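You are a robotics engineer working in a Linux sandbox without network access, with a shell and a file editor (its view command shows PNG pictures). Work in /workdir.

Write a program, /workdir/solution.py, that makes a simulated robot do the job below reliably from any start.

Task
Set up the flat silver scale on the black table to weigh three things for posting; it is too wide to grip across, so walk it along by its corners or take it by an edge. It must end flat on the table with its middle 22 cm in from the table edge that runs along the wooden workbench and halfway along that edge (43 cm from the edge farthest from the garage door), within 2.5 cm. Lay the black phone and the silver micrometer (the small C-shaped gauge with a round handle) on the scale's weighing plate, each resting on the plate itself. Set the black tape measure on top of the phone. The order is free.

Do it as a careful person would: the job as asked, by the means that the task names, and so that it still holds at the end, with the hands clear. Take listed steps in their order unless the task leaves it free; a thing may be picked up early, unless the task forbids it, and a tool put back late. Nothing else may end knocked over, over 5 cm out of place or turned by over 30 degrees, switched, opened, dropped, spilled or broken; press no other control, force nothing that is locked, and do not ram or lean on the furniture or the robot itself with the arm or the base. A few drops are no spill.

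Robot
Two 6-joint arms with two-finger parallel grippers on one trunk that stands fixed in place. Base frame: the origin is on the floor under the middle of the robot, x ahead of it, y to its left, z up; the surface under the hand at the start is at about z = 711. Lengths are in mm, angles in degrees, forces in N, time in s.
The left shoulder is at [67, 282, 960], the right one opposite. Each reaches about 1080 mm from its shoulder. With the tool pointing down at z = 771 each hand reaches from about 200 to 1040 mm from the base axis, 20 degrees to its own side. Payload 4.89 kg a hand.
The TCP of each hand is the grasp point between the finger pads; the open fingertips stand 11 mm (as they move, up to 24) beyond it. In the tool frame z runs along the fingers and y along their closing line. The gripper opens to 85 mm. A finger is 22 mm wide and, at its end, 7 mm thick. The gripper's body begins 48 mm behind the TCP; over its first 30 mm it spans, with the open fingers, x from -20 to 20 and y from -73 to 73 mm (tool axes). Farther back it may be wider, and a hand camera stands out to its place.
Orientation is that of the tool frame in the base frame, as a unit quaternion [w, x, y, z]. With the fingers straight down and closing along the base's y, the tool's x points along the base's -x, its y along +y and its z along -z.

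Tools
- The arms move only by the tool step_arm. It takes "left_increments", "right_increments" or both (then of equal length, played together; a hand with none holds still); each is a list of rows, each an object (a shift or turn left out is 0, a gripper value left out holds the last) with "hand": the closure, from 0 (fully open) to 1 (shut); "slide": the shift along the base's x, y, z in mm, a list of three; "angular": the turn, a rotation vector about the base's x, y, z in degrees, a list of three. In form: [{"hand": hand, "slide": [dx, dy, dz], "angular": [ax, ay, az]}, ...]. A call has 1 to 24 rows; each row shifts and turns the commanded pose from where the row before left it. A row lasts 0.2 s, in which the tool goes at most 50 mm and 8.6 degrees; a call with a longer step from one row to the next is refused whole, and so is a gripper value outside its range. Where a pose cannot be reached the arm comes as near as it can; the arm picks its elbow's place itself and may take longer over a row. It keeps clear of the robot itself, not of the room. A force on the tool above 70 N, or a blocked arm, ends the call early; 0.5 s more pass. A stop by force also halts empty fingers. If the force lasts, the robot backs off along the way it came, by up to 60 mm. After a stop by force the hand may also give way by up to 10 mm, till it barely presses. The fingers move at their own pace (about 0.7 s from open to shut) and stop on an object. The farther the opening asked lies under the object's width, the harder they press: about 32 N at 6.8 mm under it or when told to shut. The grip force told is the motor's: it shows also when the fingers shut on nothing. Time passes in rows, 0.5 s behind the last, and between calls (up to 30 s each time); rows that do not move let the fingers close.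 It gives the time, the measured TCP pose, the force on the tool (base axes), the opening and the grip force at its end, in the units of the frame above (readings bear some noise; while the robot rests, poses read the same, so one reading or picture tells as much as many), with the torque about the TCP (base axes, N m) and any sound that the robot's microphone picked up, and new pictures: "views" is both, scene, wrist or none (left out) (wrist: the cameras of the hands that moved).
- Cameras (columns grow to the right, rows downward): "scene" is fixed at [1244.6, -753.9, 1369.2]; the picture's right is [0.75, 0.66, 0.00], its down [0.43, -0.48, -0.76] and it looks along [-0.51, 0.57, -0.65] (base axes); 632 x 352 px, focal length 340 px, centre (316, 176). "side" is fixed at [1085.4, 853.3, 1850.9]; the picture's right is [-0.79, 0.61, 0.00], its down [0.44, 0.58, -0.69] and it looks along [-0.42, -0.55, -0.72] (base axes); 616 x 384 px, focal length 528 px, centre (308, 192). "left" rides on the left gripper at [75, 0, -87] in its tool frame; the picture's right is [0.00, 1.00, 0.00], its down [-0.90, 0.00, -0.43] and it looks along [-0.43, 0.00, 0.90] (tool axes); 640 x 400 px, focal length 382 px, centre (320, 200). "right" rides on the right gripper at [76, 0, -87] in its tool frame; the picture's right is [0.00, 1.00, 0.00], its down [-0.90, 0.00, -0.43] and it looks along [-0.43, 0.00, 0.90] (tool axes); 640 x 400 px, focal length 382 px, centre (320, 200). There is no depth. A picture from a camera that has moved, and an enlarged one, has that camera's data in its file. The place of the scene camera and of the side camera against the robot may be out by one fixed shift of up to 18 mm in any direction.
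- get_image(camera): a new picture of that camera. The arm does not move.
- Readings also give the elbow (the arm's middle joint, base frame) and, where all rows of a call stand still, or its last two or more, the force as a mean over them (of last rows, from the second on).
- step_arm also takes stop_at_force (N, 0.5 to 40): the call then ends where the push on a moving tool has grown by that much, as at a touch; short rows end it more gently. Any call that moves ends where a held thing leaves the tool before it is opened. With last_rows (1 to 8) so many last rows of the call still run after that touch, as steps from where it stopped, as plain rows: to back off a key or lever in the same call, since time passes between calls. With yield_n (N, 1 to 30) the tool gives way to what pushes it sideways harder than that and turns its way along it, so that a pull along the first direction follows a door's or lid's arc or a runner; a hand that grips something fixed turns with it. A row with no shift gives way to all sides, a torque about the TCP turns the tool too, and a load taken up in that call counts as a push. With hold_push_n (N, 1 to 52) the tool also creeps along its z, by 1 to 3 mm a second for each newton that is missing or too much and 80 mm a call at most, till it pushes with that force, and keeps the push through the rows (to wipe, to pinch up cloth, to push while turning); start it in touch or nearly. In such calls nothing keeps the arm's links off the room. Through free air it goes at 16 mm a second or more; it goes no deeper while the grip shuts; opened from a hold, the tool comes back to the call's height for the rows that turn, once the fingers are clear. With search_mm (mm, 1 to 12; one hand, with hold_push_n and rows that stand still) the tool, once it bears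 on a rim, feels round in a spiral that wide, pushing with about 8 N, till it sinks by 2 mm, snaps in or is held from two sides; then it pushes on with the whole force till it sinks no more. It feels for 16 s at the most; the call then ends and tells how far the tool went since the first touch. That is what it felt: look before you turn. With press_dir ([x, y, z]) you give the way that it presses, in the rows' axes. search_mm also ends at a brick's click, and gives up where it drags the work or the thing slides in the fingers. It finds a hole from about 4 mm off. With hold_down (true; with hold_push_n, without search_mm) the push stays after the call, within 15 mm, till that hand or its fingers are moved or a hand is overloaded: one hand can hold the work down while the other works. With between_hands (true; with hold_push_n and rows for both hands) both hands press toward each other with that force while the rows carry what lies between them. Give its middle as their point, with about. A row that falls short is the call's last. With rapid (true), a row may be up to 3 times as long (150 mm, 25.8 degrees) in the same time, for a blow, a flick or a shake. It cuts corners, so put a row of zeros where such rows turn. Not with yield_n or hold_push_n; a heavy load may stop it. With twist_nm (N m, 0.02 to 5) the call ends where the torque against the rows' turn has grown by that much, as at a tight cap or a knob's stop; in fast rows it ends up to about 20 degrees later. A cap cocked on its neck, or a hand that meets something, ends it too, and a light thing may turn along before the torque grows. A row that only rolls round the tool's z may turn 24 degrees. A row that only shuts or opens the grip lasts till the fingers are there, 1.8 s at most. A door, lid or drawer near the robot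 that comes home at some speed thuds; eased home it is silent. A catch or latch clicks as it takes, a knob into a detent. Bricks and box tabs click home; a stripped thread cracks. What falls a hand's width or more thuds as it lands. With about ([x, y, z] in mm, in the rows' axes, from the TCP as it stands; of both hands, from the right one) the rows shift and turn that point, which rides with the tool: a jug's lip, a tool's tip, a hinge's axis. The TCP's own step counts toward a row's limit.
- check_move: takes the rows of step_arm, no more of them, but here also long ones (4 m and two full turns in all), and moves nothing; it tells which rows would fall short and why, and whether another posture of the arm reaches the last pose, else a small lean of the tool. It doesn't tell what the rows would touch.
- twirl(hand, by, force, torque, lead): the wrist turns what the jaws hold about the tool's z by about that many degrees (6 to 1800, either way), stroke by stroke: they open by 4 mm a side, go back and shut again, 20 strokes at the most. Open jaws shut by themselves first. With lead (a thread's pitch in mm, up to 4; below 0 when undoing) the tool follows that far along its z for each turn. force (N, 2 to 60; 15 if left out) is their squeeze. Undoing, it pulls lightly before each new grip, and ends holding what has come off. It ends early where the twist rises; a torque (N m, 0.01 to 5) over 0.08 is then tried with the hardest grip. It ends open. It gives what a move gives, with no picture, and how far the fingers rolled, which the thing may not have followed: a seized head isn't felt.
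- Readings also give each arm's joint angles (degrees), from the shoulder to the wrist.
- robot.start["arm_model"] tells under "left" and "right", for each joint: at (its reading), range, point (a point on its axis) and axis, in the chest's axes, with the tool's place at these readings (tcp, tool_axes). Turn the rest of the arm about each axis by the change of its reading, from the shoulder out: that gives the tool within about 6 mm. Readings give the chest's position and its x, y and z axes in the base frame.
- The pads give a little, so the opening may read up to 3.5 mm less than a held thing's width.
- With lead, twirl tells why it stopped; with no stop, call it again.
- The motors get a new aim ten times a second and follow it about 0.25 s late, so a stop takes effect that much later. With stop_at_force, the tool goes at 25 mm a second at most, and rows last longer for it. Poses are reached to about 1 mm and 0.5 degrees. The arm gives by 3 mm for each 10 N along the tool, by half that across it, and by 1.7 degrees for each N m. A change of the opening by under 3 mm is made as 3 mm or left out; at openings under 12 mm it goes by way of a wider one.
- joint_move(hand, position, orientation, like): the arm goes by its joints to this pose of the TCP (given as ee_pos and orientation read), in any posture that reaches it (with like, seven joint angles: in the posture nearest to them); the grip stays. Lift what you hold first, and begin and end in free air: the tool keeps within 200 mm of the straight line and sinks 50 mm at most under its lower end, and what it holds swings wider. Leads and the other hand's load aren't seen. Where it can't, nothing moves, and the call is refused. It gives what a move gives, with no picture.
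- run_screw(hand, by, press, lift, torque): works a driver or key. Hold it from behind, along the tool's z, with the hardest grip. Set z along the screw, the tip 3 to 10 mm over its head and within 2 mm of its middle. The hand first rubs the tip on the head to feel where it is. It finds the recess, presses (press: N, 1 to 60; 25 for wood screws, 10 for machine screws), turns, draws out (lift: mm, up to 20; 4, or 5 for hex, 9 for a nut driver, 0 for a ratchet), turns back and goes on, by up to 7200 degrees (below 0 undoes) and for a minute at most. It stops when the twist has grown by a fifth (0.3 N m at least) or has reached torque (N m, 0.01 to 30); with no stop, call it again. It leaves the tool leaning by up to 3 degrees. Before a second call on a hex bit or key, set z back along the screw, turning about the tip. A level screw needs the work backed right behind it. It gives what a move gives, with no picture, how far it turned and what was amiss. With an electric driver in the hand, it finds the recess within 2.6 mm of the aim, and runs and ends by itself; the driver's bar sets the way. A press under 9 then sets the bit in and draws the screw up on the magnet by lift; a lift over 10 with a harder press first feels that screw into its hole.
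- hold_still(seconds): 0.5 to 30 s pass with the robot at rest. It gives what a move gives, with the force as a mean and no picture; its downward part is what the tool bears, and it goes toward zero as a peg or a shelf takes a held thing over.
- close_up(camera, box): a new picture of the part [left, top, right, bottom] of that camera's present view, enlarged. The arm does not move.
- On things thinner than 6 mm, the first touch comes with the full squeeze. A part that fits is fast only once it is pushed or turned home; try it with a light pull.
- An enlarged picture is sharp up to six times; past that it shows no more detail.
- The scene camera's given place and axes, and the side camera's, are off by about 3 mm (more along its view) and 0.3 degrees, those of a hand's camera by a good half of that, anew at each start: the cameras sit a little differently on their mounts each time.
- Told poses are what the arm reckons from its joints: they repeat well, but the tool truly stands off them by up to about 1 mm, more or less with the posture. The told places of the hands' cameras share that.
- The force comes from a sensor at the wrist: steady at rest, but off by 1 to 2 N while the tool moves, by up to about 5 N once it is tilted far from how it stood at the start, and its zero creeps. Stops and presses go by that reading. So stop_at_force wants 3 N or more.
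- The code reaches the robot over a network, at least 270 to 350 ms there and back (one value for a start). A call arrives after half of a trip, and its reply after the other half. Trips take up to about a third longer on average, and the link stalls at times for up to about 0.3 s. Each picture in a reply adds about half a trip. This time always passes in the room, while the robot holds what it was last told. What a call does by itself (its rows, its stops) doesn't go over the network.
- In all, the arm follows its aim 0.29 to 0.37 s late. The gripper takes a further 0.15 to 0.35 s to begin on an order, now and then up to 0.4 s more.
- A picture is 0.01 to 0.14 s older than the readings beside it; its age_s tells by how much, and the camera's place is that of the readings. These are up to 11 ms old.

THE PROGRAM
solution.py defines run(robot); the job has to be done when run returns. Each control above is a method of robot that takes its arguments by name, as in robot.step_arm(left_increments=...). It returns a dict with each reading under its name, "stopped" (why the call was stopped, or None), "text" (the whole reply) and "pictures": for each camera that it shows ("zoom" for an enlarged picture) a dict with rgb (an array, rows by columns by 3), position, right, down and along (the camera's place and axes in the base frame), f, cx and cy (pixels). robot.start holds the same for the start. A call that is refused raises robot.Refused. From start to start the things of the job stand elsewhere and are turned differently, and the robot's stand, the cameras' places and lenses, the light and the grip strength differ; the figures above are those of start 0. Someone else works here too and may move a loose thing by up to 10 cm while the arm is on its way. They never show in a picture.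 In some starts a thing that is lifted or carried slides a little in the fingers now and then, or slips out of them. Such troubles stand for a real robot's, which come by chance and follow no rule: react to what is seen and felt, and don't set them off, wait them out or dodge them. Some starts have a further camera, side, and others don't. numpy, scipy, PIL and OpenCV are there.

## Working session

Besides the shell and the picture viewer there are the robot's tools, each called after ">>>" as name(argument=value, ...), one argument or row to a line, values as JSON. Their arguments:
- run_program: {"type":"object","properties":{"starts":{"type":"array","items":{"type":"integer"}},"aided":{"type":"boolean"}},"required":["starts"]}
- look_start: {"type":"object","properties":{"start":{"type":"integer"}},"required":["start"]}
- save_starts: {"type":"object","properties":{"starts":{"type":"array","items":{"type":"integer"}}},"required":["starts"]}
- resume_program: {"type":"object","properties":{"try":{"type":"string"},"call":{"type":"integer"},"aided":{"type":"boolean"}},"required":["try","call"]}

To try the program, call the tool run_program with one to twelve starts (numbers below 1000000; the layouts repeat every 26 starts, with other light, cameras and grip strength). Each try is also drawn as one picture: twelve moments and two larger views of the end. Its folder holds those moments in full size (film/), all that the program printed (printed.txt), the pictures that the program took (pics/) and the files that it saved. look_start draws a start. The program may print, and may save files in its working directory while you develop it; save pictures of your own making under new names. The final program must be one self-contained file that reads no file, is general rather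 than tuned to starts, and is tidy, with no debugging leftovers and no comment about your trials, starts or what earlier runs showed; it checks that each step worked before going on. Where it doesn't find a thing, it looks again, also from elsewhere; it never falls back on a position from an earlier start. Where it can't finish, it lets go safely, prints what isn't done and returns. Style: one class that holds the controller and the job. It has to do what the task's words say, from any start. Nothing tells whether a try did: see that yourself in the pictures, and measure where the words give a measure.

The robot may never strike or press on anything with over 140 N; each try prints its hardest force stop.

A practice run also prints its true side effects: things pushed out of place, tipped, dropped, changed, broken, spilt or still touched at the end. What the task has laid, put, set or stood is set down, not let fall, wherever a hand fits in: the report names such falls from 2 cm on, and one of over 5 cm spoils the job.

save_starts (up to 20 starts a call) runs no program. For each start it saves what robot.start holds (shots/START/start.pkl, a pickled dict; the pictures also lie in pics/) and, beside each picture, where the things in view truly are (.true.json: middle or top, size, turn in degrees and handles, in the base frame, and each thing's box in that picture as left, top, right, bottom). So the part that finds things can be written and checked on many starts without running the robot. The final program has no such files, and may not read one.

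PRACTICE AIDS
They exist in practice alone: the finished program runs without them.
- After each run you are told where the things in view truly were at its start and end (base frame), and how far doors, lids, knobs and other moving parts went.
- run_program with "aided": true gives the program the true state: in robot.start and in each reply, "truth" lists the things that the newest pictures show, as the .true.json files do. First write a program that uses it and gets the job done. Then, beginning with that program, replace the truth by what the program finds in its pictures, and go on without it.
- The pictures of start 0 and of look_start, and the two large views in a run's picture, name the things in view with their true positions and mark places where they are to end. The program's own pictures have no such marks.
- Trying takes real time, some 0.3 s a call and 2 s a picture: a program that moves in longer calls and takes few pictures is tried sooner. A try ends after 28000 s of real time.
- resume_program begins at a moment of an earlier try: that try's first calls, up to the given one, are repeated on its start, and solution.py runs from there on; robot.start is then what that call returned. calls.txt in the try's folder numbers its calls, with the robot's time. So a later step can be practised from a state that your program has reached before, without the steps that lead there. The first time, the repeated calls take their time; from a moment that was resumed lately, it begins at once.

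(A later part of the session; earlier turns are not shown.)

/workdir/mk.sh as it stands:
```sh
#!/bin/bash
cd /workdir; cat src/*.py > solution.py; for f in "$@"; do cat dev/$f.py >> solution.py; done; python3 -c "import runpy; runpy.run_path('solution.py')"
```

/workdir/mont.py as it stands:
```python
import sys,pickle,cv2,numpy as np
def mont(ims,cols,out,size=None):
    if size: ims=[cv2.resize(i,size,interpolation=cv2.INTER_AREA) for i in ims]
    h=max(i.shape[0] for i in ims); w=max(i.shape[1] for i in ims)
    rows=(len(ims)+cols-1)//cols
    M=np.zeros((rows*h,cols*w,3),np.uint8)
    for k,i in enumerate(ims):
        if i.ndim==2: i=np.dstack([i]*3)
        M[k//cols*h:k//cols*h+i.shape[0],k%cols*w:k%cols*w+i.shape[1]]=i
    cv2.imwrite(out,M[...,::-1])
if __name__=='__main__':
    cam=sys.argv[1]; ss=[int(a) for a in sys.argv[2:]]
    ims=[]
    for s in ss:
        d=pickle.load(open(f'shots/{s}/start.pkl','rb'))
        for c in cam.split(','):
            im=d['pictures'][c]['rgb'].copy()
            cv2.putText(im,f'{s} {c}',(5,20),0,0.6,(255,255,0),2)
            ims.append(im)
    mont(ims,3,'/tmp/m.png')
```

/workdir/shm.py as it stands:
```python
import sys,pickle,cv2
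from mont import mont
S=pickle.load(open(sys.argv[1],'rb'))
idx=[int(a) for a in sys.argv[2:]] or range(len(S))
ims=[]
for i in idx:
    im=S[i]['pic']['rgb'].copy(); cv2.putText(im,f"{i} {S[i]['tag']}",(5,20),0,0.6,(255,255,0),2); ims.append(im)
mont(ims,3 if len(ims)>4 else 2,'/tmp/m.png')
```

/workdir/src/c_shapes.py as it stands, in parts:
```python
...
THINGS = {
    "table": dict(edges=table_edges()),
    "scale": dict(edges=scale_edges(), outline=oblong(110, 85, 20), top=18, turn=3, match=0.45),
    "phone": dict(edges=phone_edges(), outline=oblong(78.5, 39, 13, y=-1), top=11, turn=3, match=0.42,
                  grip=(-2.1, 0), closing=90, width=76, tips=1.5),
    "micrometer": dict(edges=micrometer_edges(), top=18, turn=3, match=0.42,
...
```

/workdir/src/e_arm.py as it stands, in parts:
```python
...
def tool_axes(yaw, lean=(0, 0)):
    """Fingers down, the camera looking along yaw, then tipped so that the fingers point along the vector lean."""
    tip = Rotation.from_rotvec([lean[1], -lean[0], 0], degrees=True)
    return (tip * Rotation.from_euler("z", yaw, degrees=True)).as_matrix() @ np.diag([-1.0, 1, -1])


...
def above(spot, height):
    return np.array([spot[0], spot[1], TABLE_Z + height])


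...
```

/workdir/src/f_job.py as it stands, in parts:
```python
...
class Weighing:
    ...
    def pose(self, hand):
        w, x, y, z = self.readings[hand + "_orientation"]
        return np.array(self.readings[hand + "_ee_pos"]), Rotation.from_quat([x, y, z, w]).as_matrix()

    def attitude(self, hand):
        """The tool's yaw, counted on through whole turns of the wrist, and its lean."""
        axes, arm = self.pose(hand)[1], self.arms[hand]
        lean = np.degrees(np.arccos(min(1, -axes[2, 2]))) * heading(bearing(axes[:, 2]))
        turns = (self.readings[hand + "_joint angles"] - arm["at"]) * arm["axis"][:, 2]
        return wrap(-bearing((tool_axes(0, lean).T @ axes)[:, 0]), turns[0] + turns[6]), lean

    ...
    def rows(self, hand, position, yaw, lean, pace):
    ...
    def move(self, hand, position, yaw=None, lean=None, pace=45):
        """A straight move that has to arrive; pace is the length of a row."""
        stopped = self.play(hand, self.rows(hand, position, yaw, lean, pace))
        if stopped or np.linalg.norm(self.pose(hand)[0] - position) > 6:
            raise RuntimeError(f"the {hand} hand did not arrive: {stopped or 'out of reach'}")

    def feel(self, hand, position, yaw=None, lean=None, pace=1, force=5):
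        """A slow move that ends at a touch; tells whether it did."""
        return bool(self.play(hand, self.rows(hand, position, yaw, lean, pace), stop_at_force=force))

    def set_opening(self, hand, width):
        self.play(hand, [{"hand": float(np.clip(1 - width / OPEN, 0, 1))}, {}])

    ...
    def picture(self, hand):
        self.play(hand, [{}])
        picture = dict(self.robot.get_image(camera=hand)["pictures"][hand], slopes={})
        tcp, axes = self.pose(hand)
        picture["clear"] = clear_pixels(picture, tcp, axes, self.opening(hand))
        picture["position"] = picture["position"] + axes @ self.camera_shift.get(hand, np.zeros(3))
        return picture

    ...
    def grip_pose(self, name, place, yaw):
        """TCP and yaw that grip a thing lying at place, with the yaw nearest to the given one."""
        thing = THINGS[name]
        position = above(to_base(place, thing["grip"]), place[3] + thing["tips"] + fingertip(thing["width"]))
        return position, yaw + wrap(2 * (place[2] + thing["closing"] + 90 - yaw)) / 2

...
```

View /workdir/start0/pics/000_side.png

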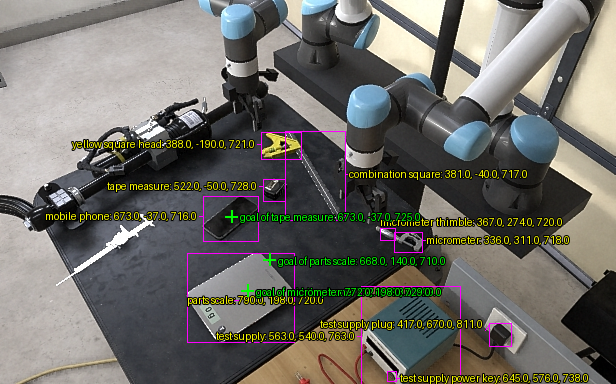

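```bash
cd /workdir && cat runs/010_start0/log.txt; sed -n 85,110p runs/010_start0/calls.txt | cut -c1-260; python3 shm.py runs/010_start0/shots.pkl 0 1 2 3 4 5 6 7 8 9 10 11
```

```text
  [17] #4 survey scale True 0.78 at [789. 197. 360.   0.] err [-0.9 -1.2  0.2  0. ]
  [17] #4 survey phone True 0.54 at [671. -38. 193.   0.] err [ -1.6  -2.  179.6   0. ]
  [17] #4 survey micrometer True 0.7 at [335. 310. 109.   0.] err [-0.7 -0.7  0.   0. ]
  [17] #4 survey tape True 0.47 at [521. -52. 203.   0.] err [-0.7 -1.9  1.3  0. ]
  [21] #5 locate scale True 0.85 at [789. 197. 360.   0.] err [-1.2 -0.9 -0.2  0. ]
drag 5 left [677. 149. 743.] 89.83234721967733 [35. -0.]
rim [677.2 149.4 742.8] 12.7 [-4.2, 2.5, 1.9]
dragged None 12.3 [4.2, 3.8, 4.3]
  [38] #6 locate scale True 0.86 at [669. 144.   0.   0.] err [-1.6 -1.1 -0.7  0. ]
transfer phone right 13 -12
  [43] #7 hover phone True 0.5 at [675. -38. 373.   0.] err [ 2.3 -1.6 -0.5  0. ]
  [48] #8 hover phone True 0.54 at [671. -37. 373.   0.] err [-2.  -1.2 -0.2  0. ]
shift right [-2.1 -0.7  0. ]
grip 76.8 31.7 [-0.1 -0.  -0.1]
   lifted 76.8 [-0.4, 0.4, -1.7] [-0.05, -0.03, -0.02] [('phone', [673.0, -37.0, 757.0], 1)]
   carried 76.8 [-0.5, -0.3, -2.0] [0.06, -0.04, -0.01] [('phone', [655.0, 112.0, 757.0], 0)]
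set True [ 0.4 -0.2  0.1] 76.8
  [66] #11 locate phone False 0.41 at [652. 111. 180.  18.] err [  -4.5   -1.3 -179.7    0. ]
  [83] #16 survey scale True 0.71 at [670. 143.   1.   0.] err [-1.4 -2.2 -0.2  0. ]
  [83] #16 survey phone True 0.49 at [655. 109.   0.  18.] err [-1.  -3.5  0.1  0. ]
  [83] #16 survey micrometer True 0.7 at [335. 310. 109.   0.] err [-0.6 -0.6  0.4  0. ]
  [83] #16 survey tape True 0.45 at [521. -53. 202.   0.] err [-0.6 -2.6 -0.4  0. ]
transfer micrometer left 19 71
  [88] #17 hover micrometer True 0.65 at [336. 310. 108.   0.] err [-0.2 -1.  -1.   0. ]
  [93] #18 hover micrometer True 0.66 at [335. 310. 110.   0.] err [-0.5 -0.6  1.4  0. ]
shift left [-0.1 -0.2 -0. ]
grip 0.0 21.7 [ 1.2 -0.4 15.2]
Setback: the fingers did not shut on the micrometer
  [115] #23 survey scale True 0.74 at [670. 143.   1.   0.] err [-1.4 -2.2 -0.3  0. ]
  [115] #23 survey phone True 0.48 at [655. 109.   0.  18.] err [-0.6 -3.3  0.2  0. ]
  [115] #23 survey micrometer True 0.67 at [328. 336. 108.   0.] err [ 0.3 -1.2 -0.5  1. ]
  [115] #23 survey tape True 0.46 at [522. -53. 202.   0.] err [-0.5 -2.6 -0.4  0. ]
drag 2 left [559.  99. 743.] -89.2981327453573 [35.  0.]
rim [558.6  99.5 742.7] 13.7 [-5.1, 1.1, 1.5]
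dragged None 12.3 [3.3, 2.6, 1.2]
  [133] #24 locate scale True 0.84 at [668. 142.   1.   0.] err [-0.9 -0.7 -0.6  0. ]
transfer micrometer right 18 74
Setback: the right hand did not arrive: out of reach
  [153] #29 survey scale True 0.74 at [668. 141.   2.   0.] err [-1.5 -1.6 -0.2  0. ]
  [153] #29 survey phone True 0.48 at [666. 108.   2.  18.] err [-1.1 -4.3 -0.2  0. ]
  [153] #29 survey micrometer True 0.67 at [328. 336. 108.   0.] err [ 0.4 -1.3 -0.2  1. ]
  [153] #29 survey tape True 0.45 at [521. -53. 202.   0.] err [-0.5 -2.6 -0.   0. ]
transfer phone left 2 0
  [158] #30 hover phone True 0.42 at [666. 110.   2.  18.] err [-1.3 -1.9 -0.4  0. ]
grip 76.8 31.3 [-0.8  0.1 -0.7]
   lifted 76.8 [0.1, 0.4, -2.0] [-0.03, 0.01, 0.02] [('phone', [668.0, 111.0, 758.0], 0)]
   carried 76.8 [-0.6, 0.0, -2.6] [0.0, -0.07, 0.01] [('phone', [653.0, 109.0, 758.0], 0)]
set True [ 0.3 -0.3 -0.7] 76.8
  [176] #33 locate phone False 0.4 at [651. 108.   2.  18.] err [-2.4 -1.3 -0.2  0. ]
  [192] #38 survey scale True 0.74 at [668. 141.   2.   0.] err [-1.3 -1.6 -0.2  0. ]
  [192] #38 survey phone True 0.49 at [652. 105.   2.  18.] err [-1.3 -4.3 -0.5  0. ]
  [192] #38 survey micrometer True 0.67 at [329. 336. 107.   0.] err [ 0.6 -1.1 -0.6  1. ]
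  [192] #38 survey tape True 0.46 at [522. -53. 202.   0.] err [-0.3 -2.8 -0.4  0. ]
transfer micrometer right 17 74
  [196] #39 hover micrometer True 0.59 at [328. 337. 110.   0.] err [0.1 0.3 2.1 1. ]
grip 59.7 31.4 [ 0.1 -0.1 -0.2]
   lifted 59.7 [0.1, 0.0, -2.5] [0.03, 0.07, -0.02] [('micrometer', [328.0, 337.0, 759.0], 4)]
   carried 59.7 [-0.7, -0.3, -2.1] [0.02, -0.04, -0.01] [('micrometer', [633.0, 184.0, 759.0], 4)]
set True [0.3 0.6 1.3] 59.7
  [215] #42 locate micrometer True 0.42 at [633. 185. 181.  18.] err [-0.2 -0.1  1.2  0. ]
transfer tape right -68 0
  [219] #43 hover tape True 0.55 at [523. -51. 200.   0.] err [ 0.9 -0.7 -1.5  0. ]
grip 56.0 31.3 [ 0.1 -0.4  0.8]
   lifted 56.0 [-0.5, 0.3, -2.3] [-0.05, -0.05, -0.02] [('tape', [521.0, -50.0, 767.0], 0)]
   carried 56.0 [-1.1, 0.2, -1.4] [-0.03, -0.14, -0.03] [('tape', [650.0, 105.0, 768.0], 0)]
set True [-0.3  0.3  0.2] 56.0
  [238] #46 locate tape True 0.52 at [651. 104. 203.  29.] err [ 0.9 -1.8  0.6  0. ]
table [ 6.63175531e+02 -6.71928206e+01 -2.34048672e-01  0.00000000e+00] [666. -66.   0.   0.]
85 178.3 s step_arm
86 179.9 s step_arm
87 181.2 s step_arm
88 181.6 s get_image
89 183.3 s step_arm
90 188.7 s step_arm
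91 190.4 s step_arm
92 191.6 s step_arm
93 191.9 s get_image
94 193.4 s step_arm
95 195.3 s step_arm
96 198.1 s step_arm
97 200.5 s step_arm
98 204.5 s step_arm
99 206.2 s step_arm
100 208.4 s step_arm
101 209.7 s step_arm
102 210.1 s get_image
103 212.5 s step_arm
104 213.8 s step_arm
105 214.1 s get_image
106 216.2 s step_arm
107 217.4 s step_arm
108 217.8 s get_image
109 221.2 s step_arm
110 224.6 s step_arm
```

View /tmp/m.png

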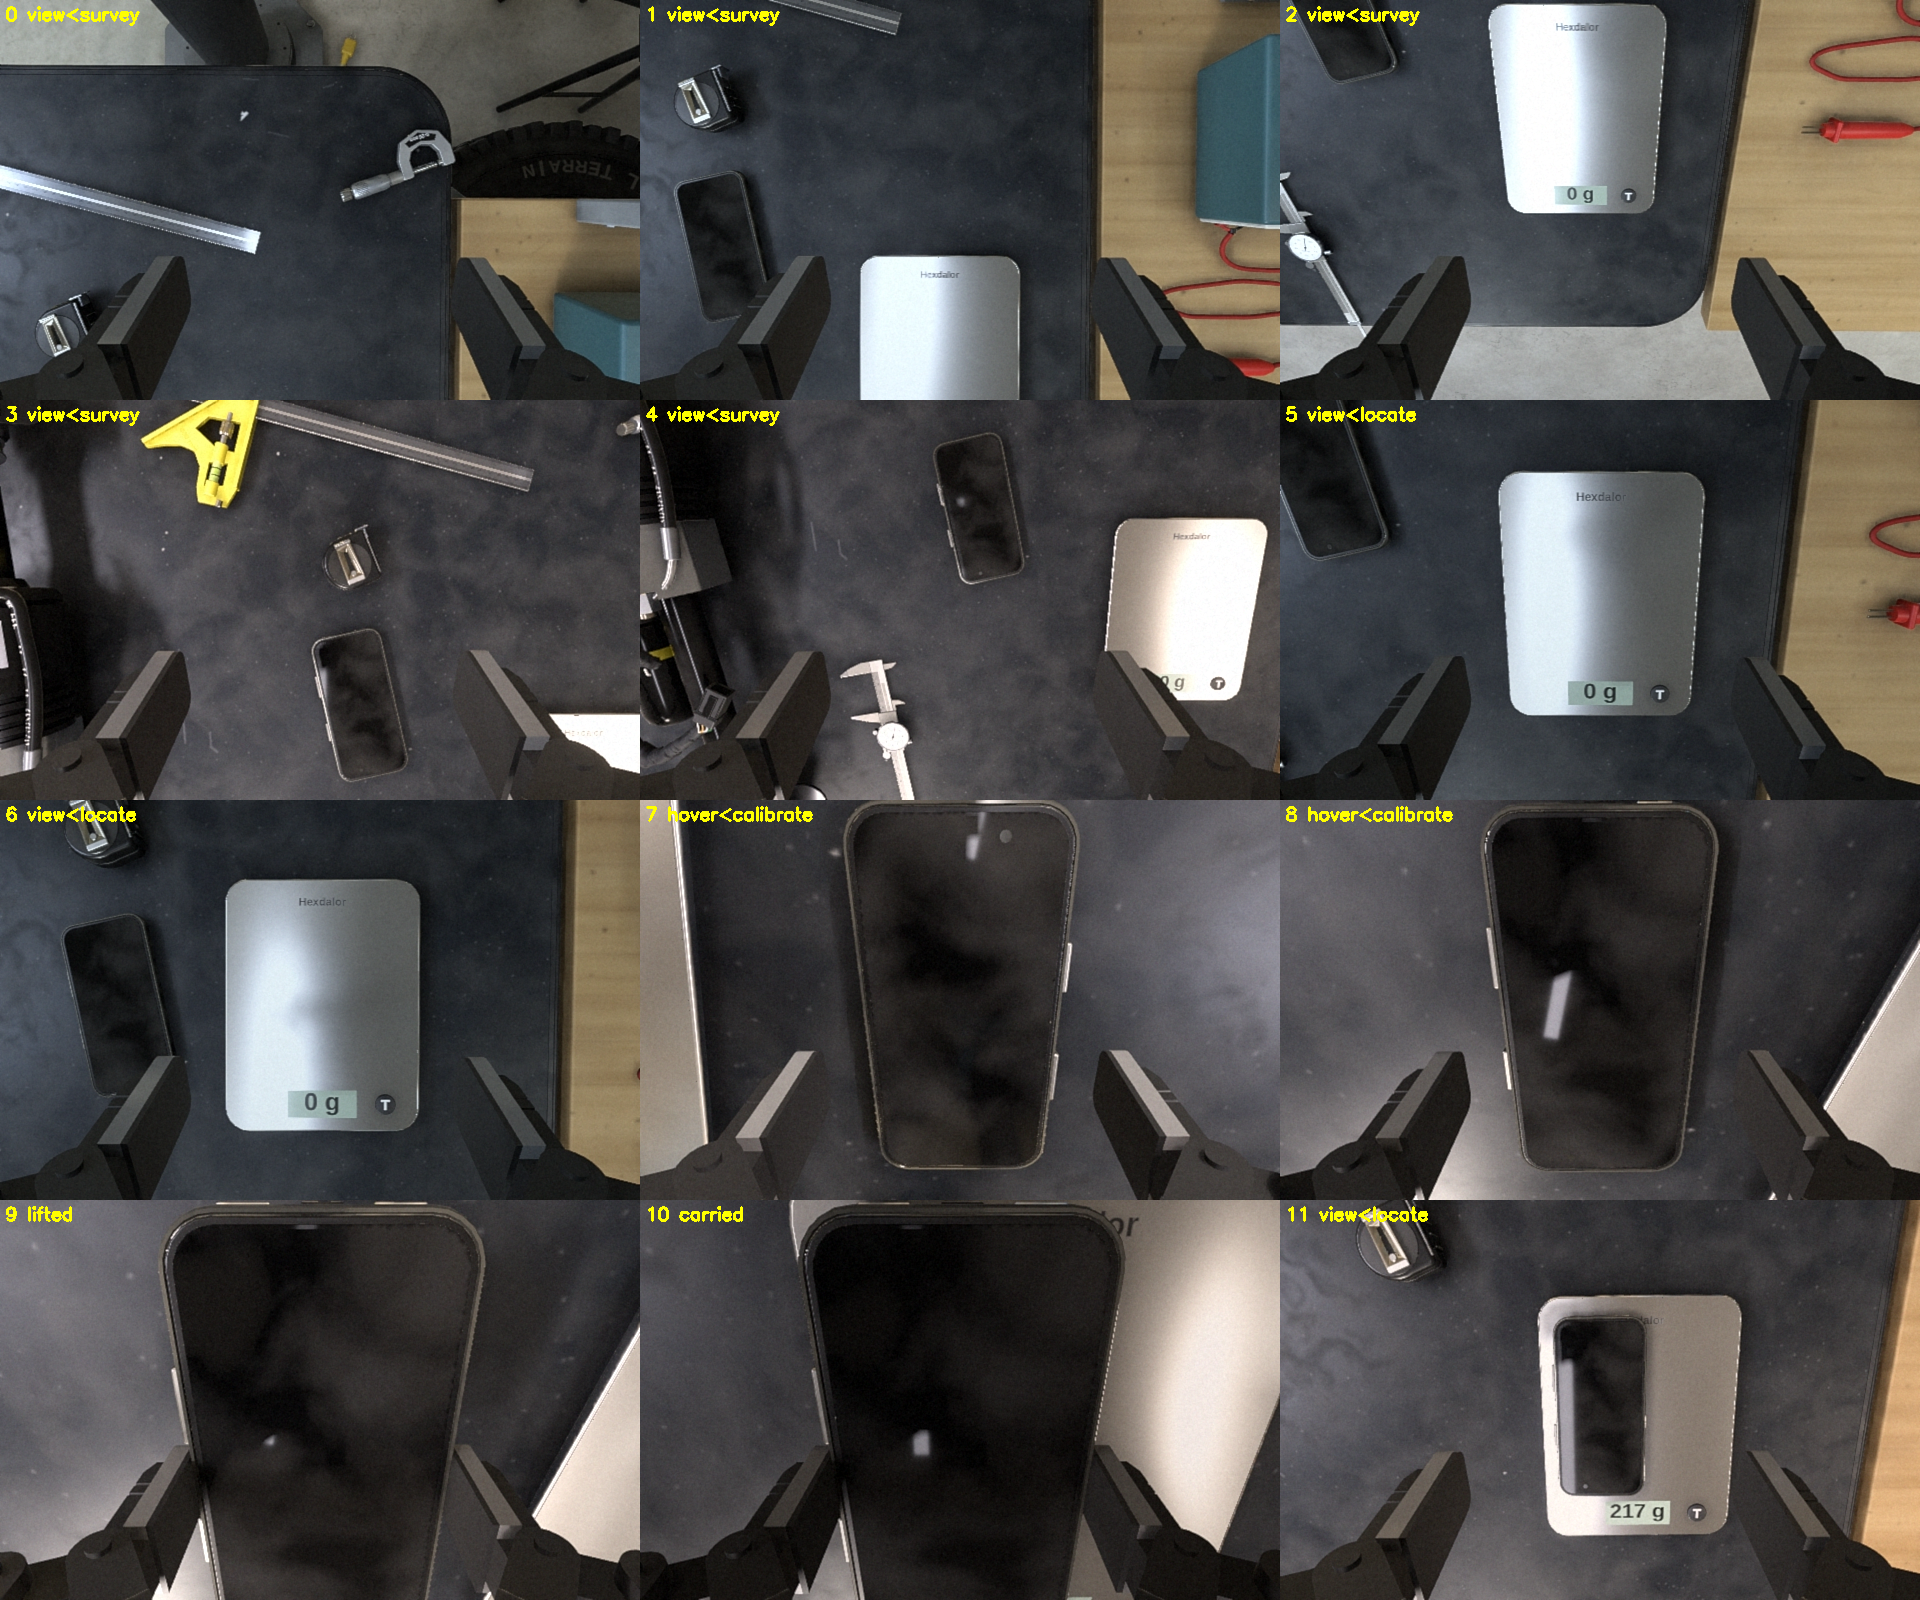

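```bash
cd /workdir && cat > dev/x1.py <<'EOF'

import pickle
def run(robot):
    st=dict(pickle.load(open('/workdir/shots/0/start.pkl','rb')))
    class R: 
        start=st
        def __getattr__(s,k):
            def f(**kw):
                r=getattr(robot,k)(**kw)
                T={t['name']:t for t in r.get('truth',[]) or []}
                print(k,r['stopped'],r['left_ee_pos'],r['left_grip_width'],r['left_ft_force'],T.get('micrometer',{}).get('centre'),T.get('micrometer',{}).get('yaw'))
                return r
            return f
    j=Weighing(R()); j.readings=robot.start
    hand='left'; name='micrometer'; thing=THINGS[name]
    place=np.array([335.3,310.3,110.,0]); yaw=19
    position, yaw = j.grip_pose(name, place, yaw)
    print(position,yaw)
    j.picture(hand)
    j.move(hand, above(position, place[3] + thing["top"] + 28), yaw, np.zeros(2))
    j.set_opening(hand, 71)
    j.picture(hand)
    j.feel(hand, position, yaw, np.zeros(2), pace=3, force=6)
    j.picture(hand)
    j.set_opening(hand, 0)
    print(j.readings['text'])
    j.picture(hand)
EOF
./mk.sh x1
```

```text
(no output)
```

>>> resume_program(
  try="010_start0",
  call=93,
  aided=true,
)

```text
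start 0: the program crashed; ended at 194 s after 2 calls; force stops 0; side effects: none; picture: runs/011_start0/film.png
truly, at the start (base frame, mm): parts scale middle [790.0, 198.0, 720.0], turned 90.0 degrees; black card table top [666.0, -66.0, 711.0], turned 90.0 degrees; mobile phone middle [673.0, -37.0, 716.0], turned 13.0 degrees; parts scale pan top [772.0, 198.0, 729.0], turned 90.0 degrees; micrometer middle [336.0, 311.0, 718.0], turned 109.0 degrees; tape measure middle [522.0, -50.0, 728.0], turned -158.0 degrees; tape hook middle [499.0, -33.0, 725.0], slid to -0.0 (shut 0.0, open 210.0); tape lock slide middle [515.0, -23.0, 725.0], slid to 0.0 (shut 0.0, open 6.0); phone volume key middle [654.0, -81.0, 717.0], slid to -0.0 (shut 0.0, open 1.0); phone power key middle [703.0, -70.0, 717.0], slid to -0.0 (shut 0.0, open 1.0); micrometer thimble middle [367.0, 274.0, 720.0], turned to 1441.2 degrees (shut 0.0, open 18000.0); yellow square head middle [388.0, -190.0, 721.0], slid to -0.0 (shut -20.0, open 301.0); combination square middle [381.0, -40.0, 717.0], turned 76.0 degrees; test supply middle [563.0, 540.0, 763.0], turned 90.0 degrees; test supply power key middle [645.0, 576.0, 738.0], slid to -0.0 (shut 0.0, open 2.0); test supply plug middle [417.0, 670.0, 811.0], turned 90.0 degrees
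truly, at the end (base frame, mm): parts scale middle [671.0, 145.0, 720.0], turned 91.0 degrees; black card table top [666.0, -66.0, 711.0], turned 90.0 degrees; mobile phone middle [656.0, 111.0, 734.0], turned 0.0 degrees; parts scale pan top [653.0, 145.0, 729.0], turned 91.0 degrees; micrometer middle [336.0, 311.0, 718.0], turned 109.0 degrees; tape measure middle [522.0, -50.0, 728.0], turned -158.0 degrees; micrometer spindle middle [351.0, 320.0, 718.0], slid to 2.0 (shut 0.0, open 25.0); micrometer thimble middle [367.0, 274.0, 720.0], turned to 1441.2 degrees (shut 0.0, open 18000.0); micrometer ratchet middle [376.0, 248.0, 721.0], turned to 0.0 degrees (shut 0.0, open 360.0); short bush bracket middle [377.0, -419.0, 780.0], turned to 0.0 degrees (shut 0.0, open 45.0); test supply middle [563.0, 540.0, 763.0], turned 90.0 degrees; test supply cord middle [447.0, 643.0, 731.0]; blue bleed nipple cap middle [627.0, -470.0, 788.0], turned 99.0 degrees; test supply plug middle [417.0, 670.0, 811.0], turned 90.0 degrees; far sway bar arm middle [284.0, -544.0, 753.0], turned to -0.1 degrees (shut 0.0, open 25.0); combination square middle [381.0, -40.0, 717.0], turned 76.0 degrees
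truly, parts that move: tape hook slides from 0 (shut) to 210 (open) mm: -0 at the start, -0 to -0 on the way, -0 at the end; tape lock slide slides from 0 (shut) to 6 (open) mm: 0 at the start, 0 to 0 on the way, 0 at the end; phone volume key slides from 0 (shut) to 1 (open) mm: -0 at the start, -0 to -0 on the way, -0 at the end; phone power key slides from 0 (shut) to 1 (open) mm: -0 at the start, -0 to -0 on the way, -0 at the end; micrometer thimble turns from 0 (shut) to 18000 (open) degrees: 1441.2 at the start, 1441.2 to 1441.2 on the way, 1441.2 at the end; yellow square head slides from -20 (shut) to 301 (open) mm: -0 at the start, -0 to -0 on the way, -0 at the end; test supply power key slides from 0 (shut) to 2 (open) mm: -0 at the start, -0 to -0 on the way, -0 at the end; short bush bracket turns from 0 (shut) to 45 (open) degrees: 0 at the start, 0 to 0 on the way, 0 at the end
[324.29938437 327.36682325 731.0660082 ] 20.0
step_arm None [325.3, 327.3, 770.7] 85.1 [0.2, 0.2, 0.4] [336.0, 311.0, 718.0] 109.0
Traceback (most recent call last):
  File "solution.py", line 669, in run
    j.picture(hand)
    ~~~~~~~~~^^^^^^
  File "solution.py", line 403, in picture
    picture = dict(self.robot.get_image(camera=hand)["pictures"][hand], slopes={})
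                   ~~~~~~~~~~~~~~~~~~~~^^^^^^^^^^^^^
  File "solution.py", line 661, in f
    print(k,r['stopped'],r['left_ee_pos'],r['left_grip_width'],r['left_ft_force'],T.get('micrometer',{}).get('centre'),T.get('micrometer',{}).get('yaw'))
                         ~^^^^^^^^^^^^^^^
KeyError: 'left_ee_pos'
```

```bash
cd /workdir && sed -i "s/r\['left_ee_pos'\],r\['left_grip_width'\],r\['left_ft_force'\]/r.get('left_ee_pos'),r.get('left_grip_width'),r.get('left_ft_force')/" dev/x1.py && ./mk.sh x1
```

```text
(no output)
```

>>> resume_program(
  try="010_start0",
  call=93,
  aided=true,
)

```text
start 0: the program ran to its end; ended at 208 s after 12 calls; force stops 0; side effects: micrometer is still touched; picture: runs/012_start0/film.png
truly, at the start (base frame, mm): parts scale middle [790.0, 198.0, 720.0], turned 90.0 degrees; black card table top [666.0, -66.0, 711.0], turned 90.0 degrees; mobile phone middle [673.0, -37.0, 716.0], turned 13.0 degrees; parts scale pan top [772.0, 198.0, 729.0], turned 90.0 degrees; micrometer middle [336.0, 311.0, 718.0], turned 109.0 degrees; tape measure middle [522.0, -50.0, 728.0], turned -158.0 degrees; tape hook middle [499.0, -33.0, 725.0], slid to -0.0 (shut 0.0, open 210.0); tape lock slide middle [515.0, -23.0, 725.0], slid to 0.0 (shut 0.0, open 6.0); phone volume key middle [654.0, -81.0, 717.0], slid to -0.0 (shut 0.0, open 1.0); phone power key middle [703.0, -70.0, 717.0], slid to -0.0 (shut 0.0, open 1.0); micrometer thimble middle [367.0, 274.0, 720.0], turned to 1441.2 degrees (shut 0.0, open 18000.0); yellow square head middle [388.0, -190.0, 721.0], slid to -0.0 (shut -20.0, open 301.0); combination square middle [381.0, -40.0, 717.0], turned 76.0 degrees; test supply middle [563.0,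 540.0, 763.0], turned 90.0 degrees; test supply power key middle [645.0, 576.0, 738.0], slid to -0.0 (shut 0.0, open 2.0); test supply plug middle [417.0, 670.0, 811.0], turned 90.0 degrees
truly, at the end (base frame, mm): parts scale middle [671.0, 145.0, 720.0], turned 91.0 degrees; black card table top [666.0, -66.0, 711.0], turned 90.0 degrees; mobile phone middle [656.0, 111.0, 734.0], turned 0.0 degrees; parts scale pan top [653.0, 145.0, 729.0], turned 91.0 degrees; micrometer middle [328.0, 336.0, 718.0], turned 108.0 degrees; tape measure middle [522.0, -50.0, 728.0], turned -158.0 degrees; micrometer spindle middle [343.0, 344.0, 717.0], slid to 2.0 (shut 0.0, open 25.0); micrometer thimble middle [358.0, 298.0, 720.0], turned to 1454.1 degrees (shut 0.0, open 18000.0); micrometer ratchet middle [366.0, 271.0, 721.0], turned to 0.0 degrees (shut 0.0, open 360.0); short bush bracket middle [377.0, -419.0, 780.0], turned to 0.0 degrees (shut 0.0, open 45.0); test supply middle [563.0, 540.0, 763.0], turned 90.0 degrees; test supply cord middle [447.0, 643.0, 731.0]; blue bleed nipple cap middle [627.0, -470.0, 788.0], turned 99.0 degrees; far sway bar arm middle [284.0, -544.0, 753.0], turned to -0.1 degrees (shut 0.0, open 25.0); test supply plug middle [417.0, 670.0, 811.0], turned 90.0 degrees; combination square middle [381.0, -40.0, 717.0], turned 76.0 degrees
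truly, parts that move: tape hook slides from 0 (shut) to 210 (open) mm: -0 at the start, -0 to -0 on the way, -0 at the end; tape lock slide slides from 0 (shut) to 6 (open) mm: 0 at the start, 0 to 0 on the way, 0 at the end; phone volume key slides from 0 (shut) to 1 (open) mm: -0 at the start, -0 to -0 on the way, -0 at the end; phone power key slides from 0 (shut) to 1 (open) mm: -0 at the start, -0 to -0 on the way, -0 at the end; micrometer thimble turns from 0 (shut) to 18000 (open) degrees: 1441.2 at the start, 1441.2 to 1454.1 on the way, 1454.1 at the end; yellow square head slides from -20 (shut) to 301 (open) mm: -0 at the start, -0 to -0 on the way, -0 at the end; test supply power key slides from 0 (shut) to 2 (open) mm: -0 at the start, -0 to -0 on the way, -0 at the end; micrometer spindle slides from 0 (shut) to 25 (open) mm: 2 at the start, 2 to 2 on the way, 2 at the end
[324.29938437 327.36682325 731.0660082 ] 20.0
step_arm None [325.3, 327.1, 770.8] 85.1 [0.2, 0.2, 0.4] [336.0, 311.0, 718.0] 109.0
get_image None None None None [336.0, 311.0, 718.0] 109.0
step_arm None [324.2, 328.5, 757.4] 85.1 [0.0, 0.2, 0.3] [336.0, 311.0, 718.0] 109.0
step_arm None [324.0, 328.6, 757.4] 71.2 [0.2, 0.2, 0.0] [336.0, 311.0, 718.0] 109.0
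step_arm None [324.0, 328.6, 757.4] 71.2 [0.4, 0.9, 0.6] [336.0, 311.0, 718.0] 109.0
get_image None None None None [336.0, 311.0, 718.0] 109.0
step_arm None [324.3, 327.5, 742.8] 71.2 [-0.6, 0.6, 0.4] [336.0, 311.0, 718.0] 109.0
step_arm None [324.3, 327.5, 742.8] 71.2 [-0.1, 0.5, 0.4] [336.0, 311.0, 718.0] 109.0
get_image None None None None [336.0, 311.0, 718.0] 109.0
step_arm None [325.4, 327.2, 746.3] 0.0 [-0.1, -2.7, 11.0] [328.0, 336.0, 718.0] 108.0
time: 205.7
left_ee_pos: [325.4, 327.2, 746.3]
left_orientation: [0.003, -0.174, 0.985, -0.004]
left_ft_force: [-0.1, -2.7, 11.0]
left_mean force: [-0.12, -1.82, 7.33]
left_ft_torque: [-0.02, -0.06, 0.0]
left_grip_width: 0.0
left_gripper_force: 22.7
left_joint angles: [-9.6, 12.1, 0.0, 159.8, 172.2, 89.5, 10.4]
left_elbow: [149.0, 427.9, 1376.1]
right_ee_pos: [420.9, -420.1, 1061.6]
right_orientation: [0.001, 0.0, 1.0, 0.003]
right_ft_force: [-0.1, -0.5, -0.2]
right_mean force: [-0.21, -0.42, -0.17]
right_ft_torque: [0.08, 0.0, -0.02]
right_grip_width: 85.1
right_gripper_force: 0.0
right_joint angles: [-22.0, -21.2, 0.0, 118.9, 97.7, 89.7, -22.0]
right_elbow: [-80.1, -356.0, 1356.0]
left joints allow a turn about the tool's z of: [180.0, -160.0]
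chest position: [-0.0, -0.1, 960.0]
chest axes: [[1.0, 0.0, 0.0001], [0.0, 1.0, 0.0002], [-0.0001, -0.0002, 1.0]]
step_arm None [325.4, 327.2, 746.3] 0.0 [-0.3, -2.7, 11.0] [328.0, 336.0, 718.0] 108.0
get_image None None None None [328.0, 336.0, 718.0] 108.0
```

```bash
cd /workdir && python3 -c "
import pickle,numpy as np
d=pickle.load(open('shots/0/start.pkl','rb'))
for h in d['arm_model']: print(h,d['arm_model'][h]['range'])
print([k for k in d])
" && python3 mont.py scene,side 0 13 20
```

```text
left [[-170.0, 170.0], [-95.0, 112.0], [0.0, 0.0], [2.0, 164.0], [-66.0, 273.0], [-170.0, 170.0], [-175.0, 175.0]]
right [[-170.0, 170.0], [-95.0, 112.0], [0.0, 0.0], [2.0, 164.0], [-66.0, 273.0], [-170.0, 170.0], [-175.0, 175.0]]
['stopped', 'text', 'time', 'left_ee_pos', 'left_orientation', 'left_ft_force', 'left_ft_torque', 'left_grip_width', 'left_gripper_force', 'left_joint angles', 'left_elbow', 'right_ee_pos', 'right_orientation', 'right_ft_force', 'right_ft_torque', 'right_grip_width', 'right_gripper_force', 'right_joint angles', 'right_elbow', 'chest position', 'chest axes', 'pictures', 'arm_model']
```

View /tmp/m.png

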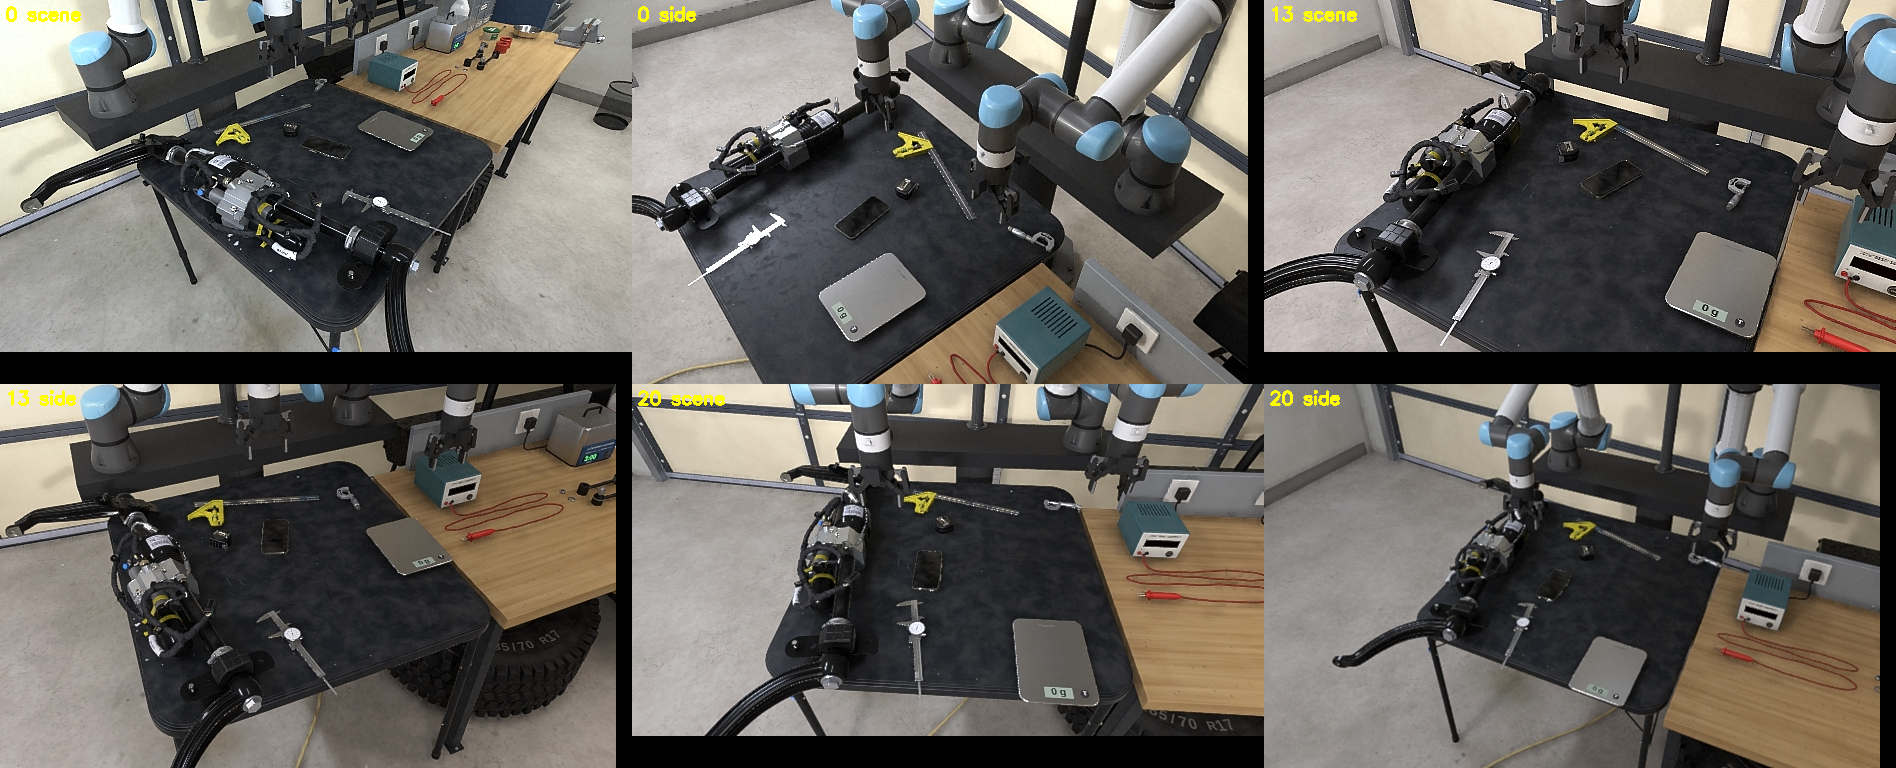

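```bash
cd /workdir && cat > dev/x2.py <<'EOF'

import time,re
def run(robot):
    j=Weighing(robot)
    def chk(hand,path):
        p0,ax=j.pose(hand); y0,l0=j.attitude(hand); rows=[]
        for p,y,l in path:
            l=np.array(l,float)
            n=int(abs(y-y0)/100)+1
            for k in range(1,n+1):
                a=tool_axes(y0+(y-y0)*k/n,l0+(l-l0)*k/n)
                rows.append({'slide':((p-p0)/n).tolist(),'angular':Rotation.from_matrix(a@ax.T).as_rotvec(degrees=True).tolist()}); ax=a
            p0,y0,l0=p,y,l
        return robot.check_move(**{hand+'_increments':rows})
    f=open('log.txt','w'); why={}
    def grid(hand,xs,ys,yaws,z=20,lean=(0,0)):
        for x in xs:
            s=''
            for y in ys:
                for yaw in yaws:
                    r=chk(hand,[(above((x,y),130),yaw,lean),(above((x,y),z),yaw,lean)])
                    ok='every row' in r['text']
                    k=re.sub(r'[-\d.]+','#',r['text'])[:200]
                    if not ok: why.setdefault(k,(len(why),r['text'][:500]))
                    s+='.' if ok else 'ABCDEFGHIJKLMNOPQRSTUVWXYZ'[why[k][0]%26]
                s+=' '
            print(hand,x,s,file=f,flush=True)
    t=time.time()
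    j.park('right')
    xs=(245,285,325,365,405); ys=(100,200,290,340,400); yaws=(-135,-45,45,135)
    grid('left',xs,ys,yaws)
    print(time.time()-t,file=f)
    j.move('right',above((552,-101),260),0,np.zeros(2))
    for park in [(420,520),(330,720),(150,750)]:
        j.move('left',above(park,350),0,np.zeros(2))
        print(park,j.readings['left_joint angles'],j.readings['left_elbow'],file=f)
        grid('right',xs[:4],ys[1:],yaws)
    r=chk('right',[(above((600,0),130),0,(0,0))]); print(r,file=f)
    for k,v in why.items(): print('ABCDEFGHIJKLMNOPQRSTUVWXYZ'[v[0]%26],v[1],file=f)
    robot.get_image(camera='scene')
EOF
./mk.sh x2
```

```text
(no output)
```

>>> run_program(
  starts=[20],
)

```text
start 20: the program ran to its end; ended at 128 s after 299 calls; force stops 0; side effects: none; picture: runs/013_start20/film.png
truly, at the start (base frame, mm): parts scale middle [1016.0, 179.0, 720.0], turned 90.0 degrees; black card table top [666.0, -66.0, 711.0], turned 90.0 degrees; mobile phone middle [736.0, -138.0, 716.0], turned 180.0 degrees; parts scale pan top [998.0, 179.0, 729.0], turned 90.0 degrees; micrometer middle [388.0, 292.0, 718.0], turned -106.0 degrees; tape measure middle [536.0, -107.0, 728.0], turned -144.0 degrees; loom connector middle [878.0, -320.0, 802.0], turned to -1.1 degrees (shut -15.0, open 60.0); sway bar middle [818.0, -490.0, 757.0], turned 99.0 degrees; test supply middle [563.0, 540.0, 763.0], turned 90.0 degrees; loom tail middle [923.0, -373.0, 800.0], turned to 0.0 degrees (shut -50.0, open 50.0); test supply power key middle [645.0, 576.0, 738.0], slid to -0.0 (shut 0.0, open 2.0); red test probe middle [800.0, 497.0, 722.0], turned -90.0 degrees; micrometer thimble middle [383.0, 340.0, 720.0], turned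 to 1441.2 degrees (shut 0.0, open 18000.0); caliper slider middle [953.0, -147.0, 719.0], slid to 55.0 (shut 0.0, open 150.0); dial caliper middle [971.0, -155.0, 714.0], turned 10.0 degrees; caliper thumb wheel middle [983.0, -155.0, 715.0], turned to 573.0 degrees (shut -20.0, open 1600.0)
truly, at the end (base frame, mm): parts scale middle [1016.0, 179.0, 720.0], turned 90.0 degrees; black card table top [666.0, -66.0, 711.0], turned 90.0 degrees; mobile phone middle [736.0, -138.0, 716.0], turned 180.0 degrees; parts scale pan top [998.0, 179.0, 729.0], turned 90.0 degrees; micrometer middle [388.0, 292.0, 718.0], turned -106.0 degrees; tape measure middle [536.0, -107.0, 728.0], turned -144.0 degrees; tape lock slide middle [522.0, -83.0, 725.0], slid to 0.0 (shut 0.0, open 6.0); tape hook middle [510.0, -96.0, 725.0], slid to -0.0 (shut 0.0, open 210.0); phone power key middle [714.0, -99.0, 717.0], slid to -0.0 (shut 0.0, open 1.0); yellow square head middle [388.0, -190.0, 721.0], slid to -0.0 (shut -20.0, open 301.0); combination square middle [381.0, -40.0, 717.0], turned 76.0 degrees; phone volume key middle [764.0, -99.0, 717.0], slid to -0.0 (shut 0.0, open 1.0); test supply plug middle [417.0, 670.0, 811.0], turned 90.0 degrees; short bush bracket middle [377.0, -419.0, 780.0], turned to 0.0 degrees (shut 0.0, open 45.0); sway bar middle [818.0, -490.0, 757.0], turned 99.0 degrees; loom connector middle [878.0, -320.0, 802.0], turned to -1.1 degrees (shut -15.0, open 60.0)
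truly, parts that move: loom connector turns from -15 (shut) to 60 (open) degrees: -1.1 at the start, -1.1 to -1.1 on the way, -1.1 at the end; loom tail turns from -50 (shut) to 50 (open) degrees: 0 at the start, 0 to 0 on the way, 0 at the end; test supply power key slides from 0 (shut) to 2 (open) mm: -0 at the start, -0 to -0 on the way, -0 at the end; micrometer thimble turns from 0 (shut) to 18000 (open) degrees: 1441.2 at the start, 1441.2 to 1441.2 on the way, 1441.2 at the end; caliper slider slides from 0 (shut) to 150 (open) mm: 55 at the start, 55 to 55 on the way, 55 at the end; caliper thumb wheel turns from -20 (shut) to 1600 (open) degrees: 573 at the start, 573 to 573 on the way, 573 at the end; short bush bracket turns from 0 (shut) to 45 (open) degrees: 0 at the start, 0 to 0 on the way, 0 at the end; far sway bar arm turns from 0 (shut) to 25 (open) degrees: -0.1 at the start, -0.1 to -0.1 on the way, -0.1 at the end
```

```bash
cd /workdir && cat runs/013_start20/log.txt | cut -c1-420
```

```text
left 245 .... .... AAAA AAAA BBBB 
left 285 .... .... CCCC DDDD AAAA 
left 325 .... .... .... CCCC CCCC 
left 365 .... .... .... .... .... 
left 405 .... .... .... .... .... 
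17.113474369049072
(420, 520) [-36.7, -19.2, 0.0, 117.8, 98.8, 89.7, -36.7] [-47.9, 330.8, 1361.0]
right 245 EF.. GHHH HHHH GHHH 
right 285 E... EF.. GIHI GIHI 
right 325 E... E... E... E... 
right 365 E... E... E... E... 
(330, 720) [-67.4, -14.2, 0.0, 114.2, 100.0, 90.1, -67.4] [25.9, 321.1, 1372.0]
right 245 E... GHHH HHHH HHHH 
right 285 E... GHHH GHHH HHHH 
right 325 E... EF.. EF.. GIHI 
right 365 E... E... E... E... 
(150, 750) [-97.6, -24.4, 0.0, 120.9, 96.7, 90.2, -97.6] [90.0, 247.0, 1347.0]
right 245 E... EJJJ GHHH HHHH 
right 285 E... EJ.. GHHH GHHH 
right 325 E... E... EF.. GHHH 
right 365 E... E... E... E... 
{'stopped': None, 'text': 'every row is in reach', 'every row is in reach': '', 'pictures': {}}
A left hand would fall short: row 2, 3 (row 2: the arm would meet the robot's body; short by 8.0 mm and 3.0 degrees; another posture of the arm reaches the last pose)
B left hand would fall short: row 2, 3 (row 2: the arm would meet the robot's body; short by 38.0 mm and 13.0 degrees; no clear posture reaches the last pose from here; it does with the tool turned by [11.0, 11.0, 0.0] degrees about the base axes)
C left hand would fall short: row 3 (row 3: the arm would meet the robot's body; short by 77.0 mm and 0.0 degrees; no clear posture reaches the last pose from here; it does with the tool turned by [11.0, 11.0, 0.0] degrees about the base axes)
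D left hand would fall short: row 3 (row 3: the arm would meet the robot's body; short by 105.0 mm and 0.0 degrees; another posture of the arm reaches the last pose)
E right hand would fall short: row 2, 3 (row 2: joint 6 at its end (1 is at the shoulder); short by 54.0 mm and 16.0 degrees; another posture of the arm reaches the last pose)
F right hand would fall short: row 1, 2 (row 1: the arm would meet the other arm; short by 31.0 mm and 3.0 degrees; another posture of the arm reaches the last pose)
G right hand would fall short: row 2, 3 (row 2: joint 6 at its end (1 is at the shoulder); short by 72.0 mm and 19.0 degrees; no clear posture reaches the last pose from here; it does with the tool turned by [11.0, 11.0, 0.0] degrees about the base axes)
H right hand would fall short: row 1, 2 (row 1: the arm would meet the other arm; short by 92.0 mm and 8.0 degrees; no clear posture reaches the last pose from here; it does with the tool turned by [-11.0, 11.0, 0.0] degrees about the base axes)
I right hand would fall short: row 2 (row 2: the arm would meet the other arm; short by 55.0 mm and 0.0 degrees; no clear posture reaches the last pose from here; it does with the tool turned by [-11.0, 11.0, 0.0] degrees about the base axes)
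J right hand would fall short: row 1 (row 1: the arm would meet the other arm; short by 20.0 mm and 2.0 degrees; another posture of the arm reaches the last pose)
```

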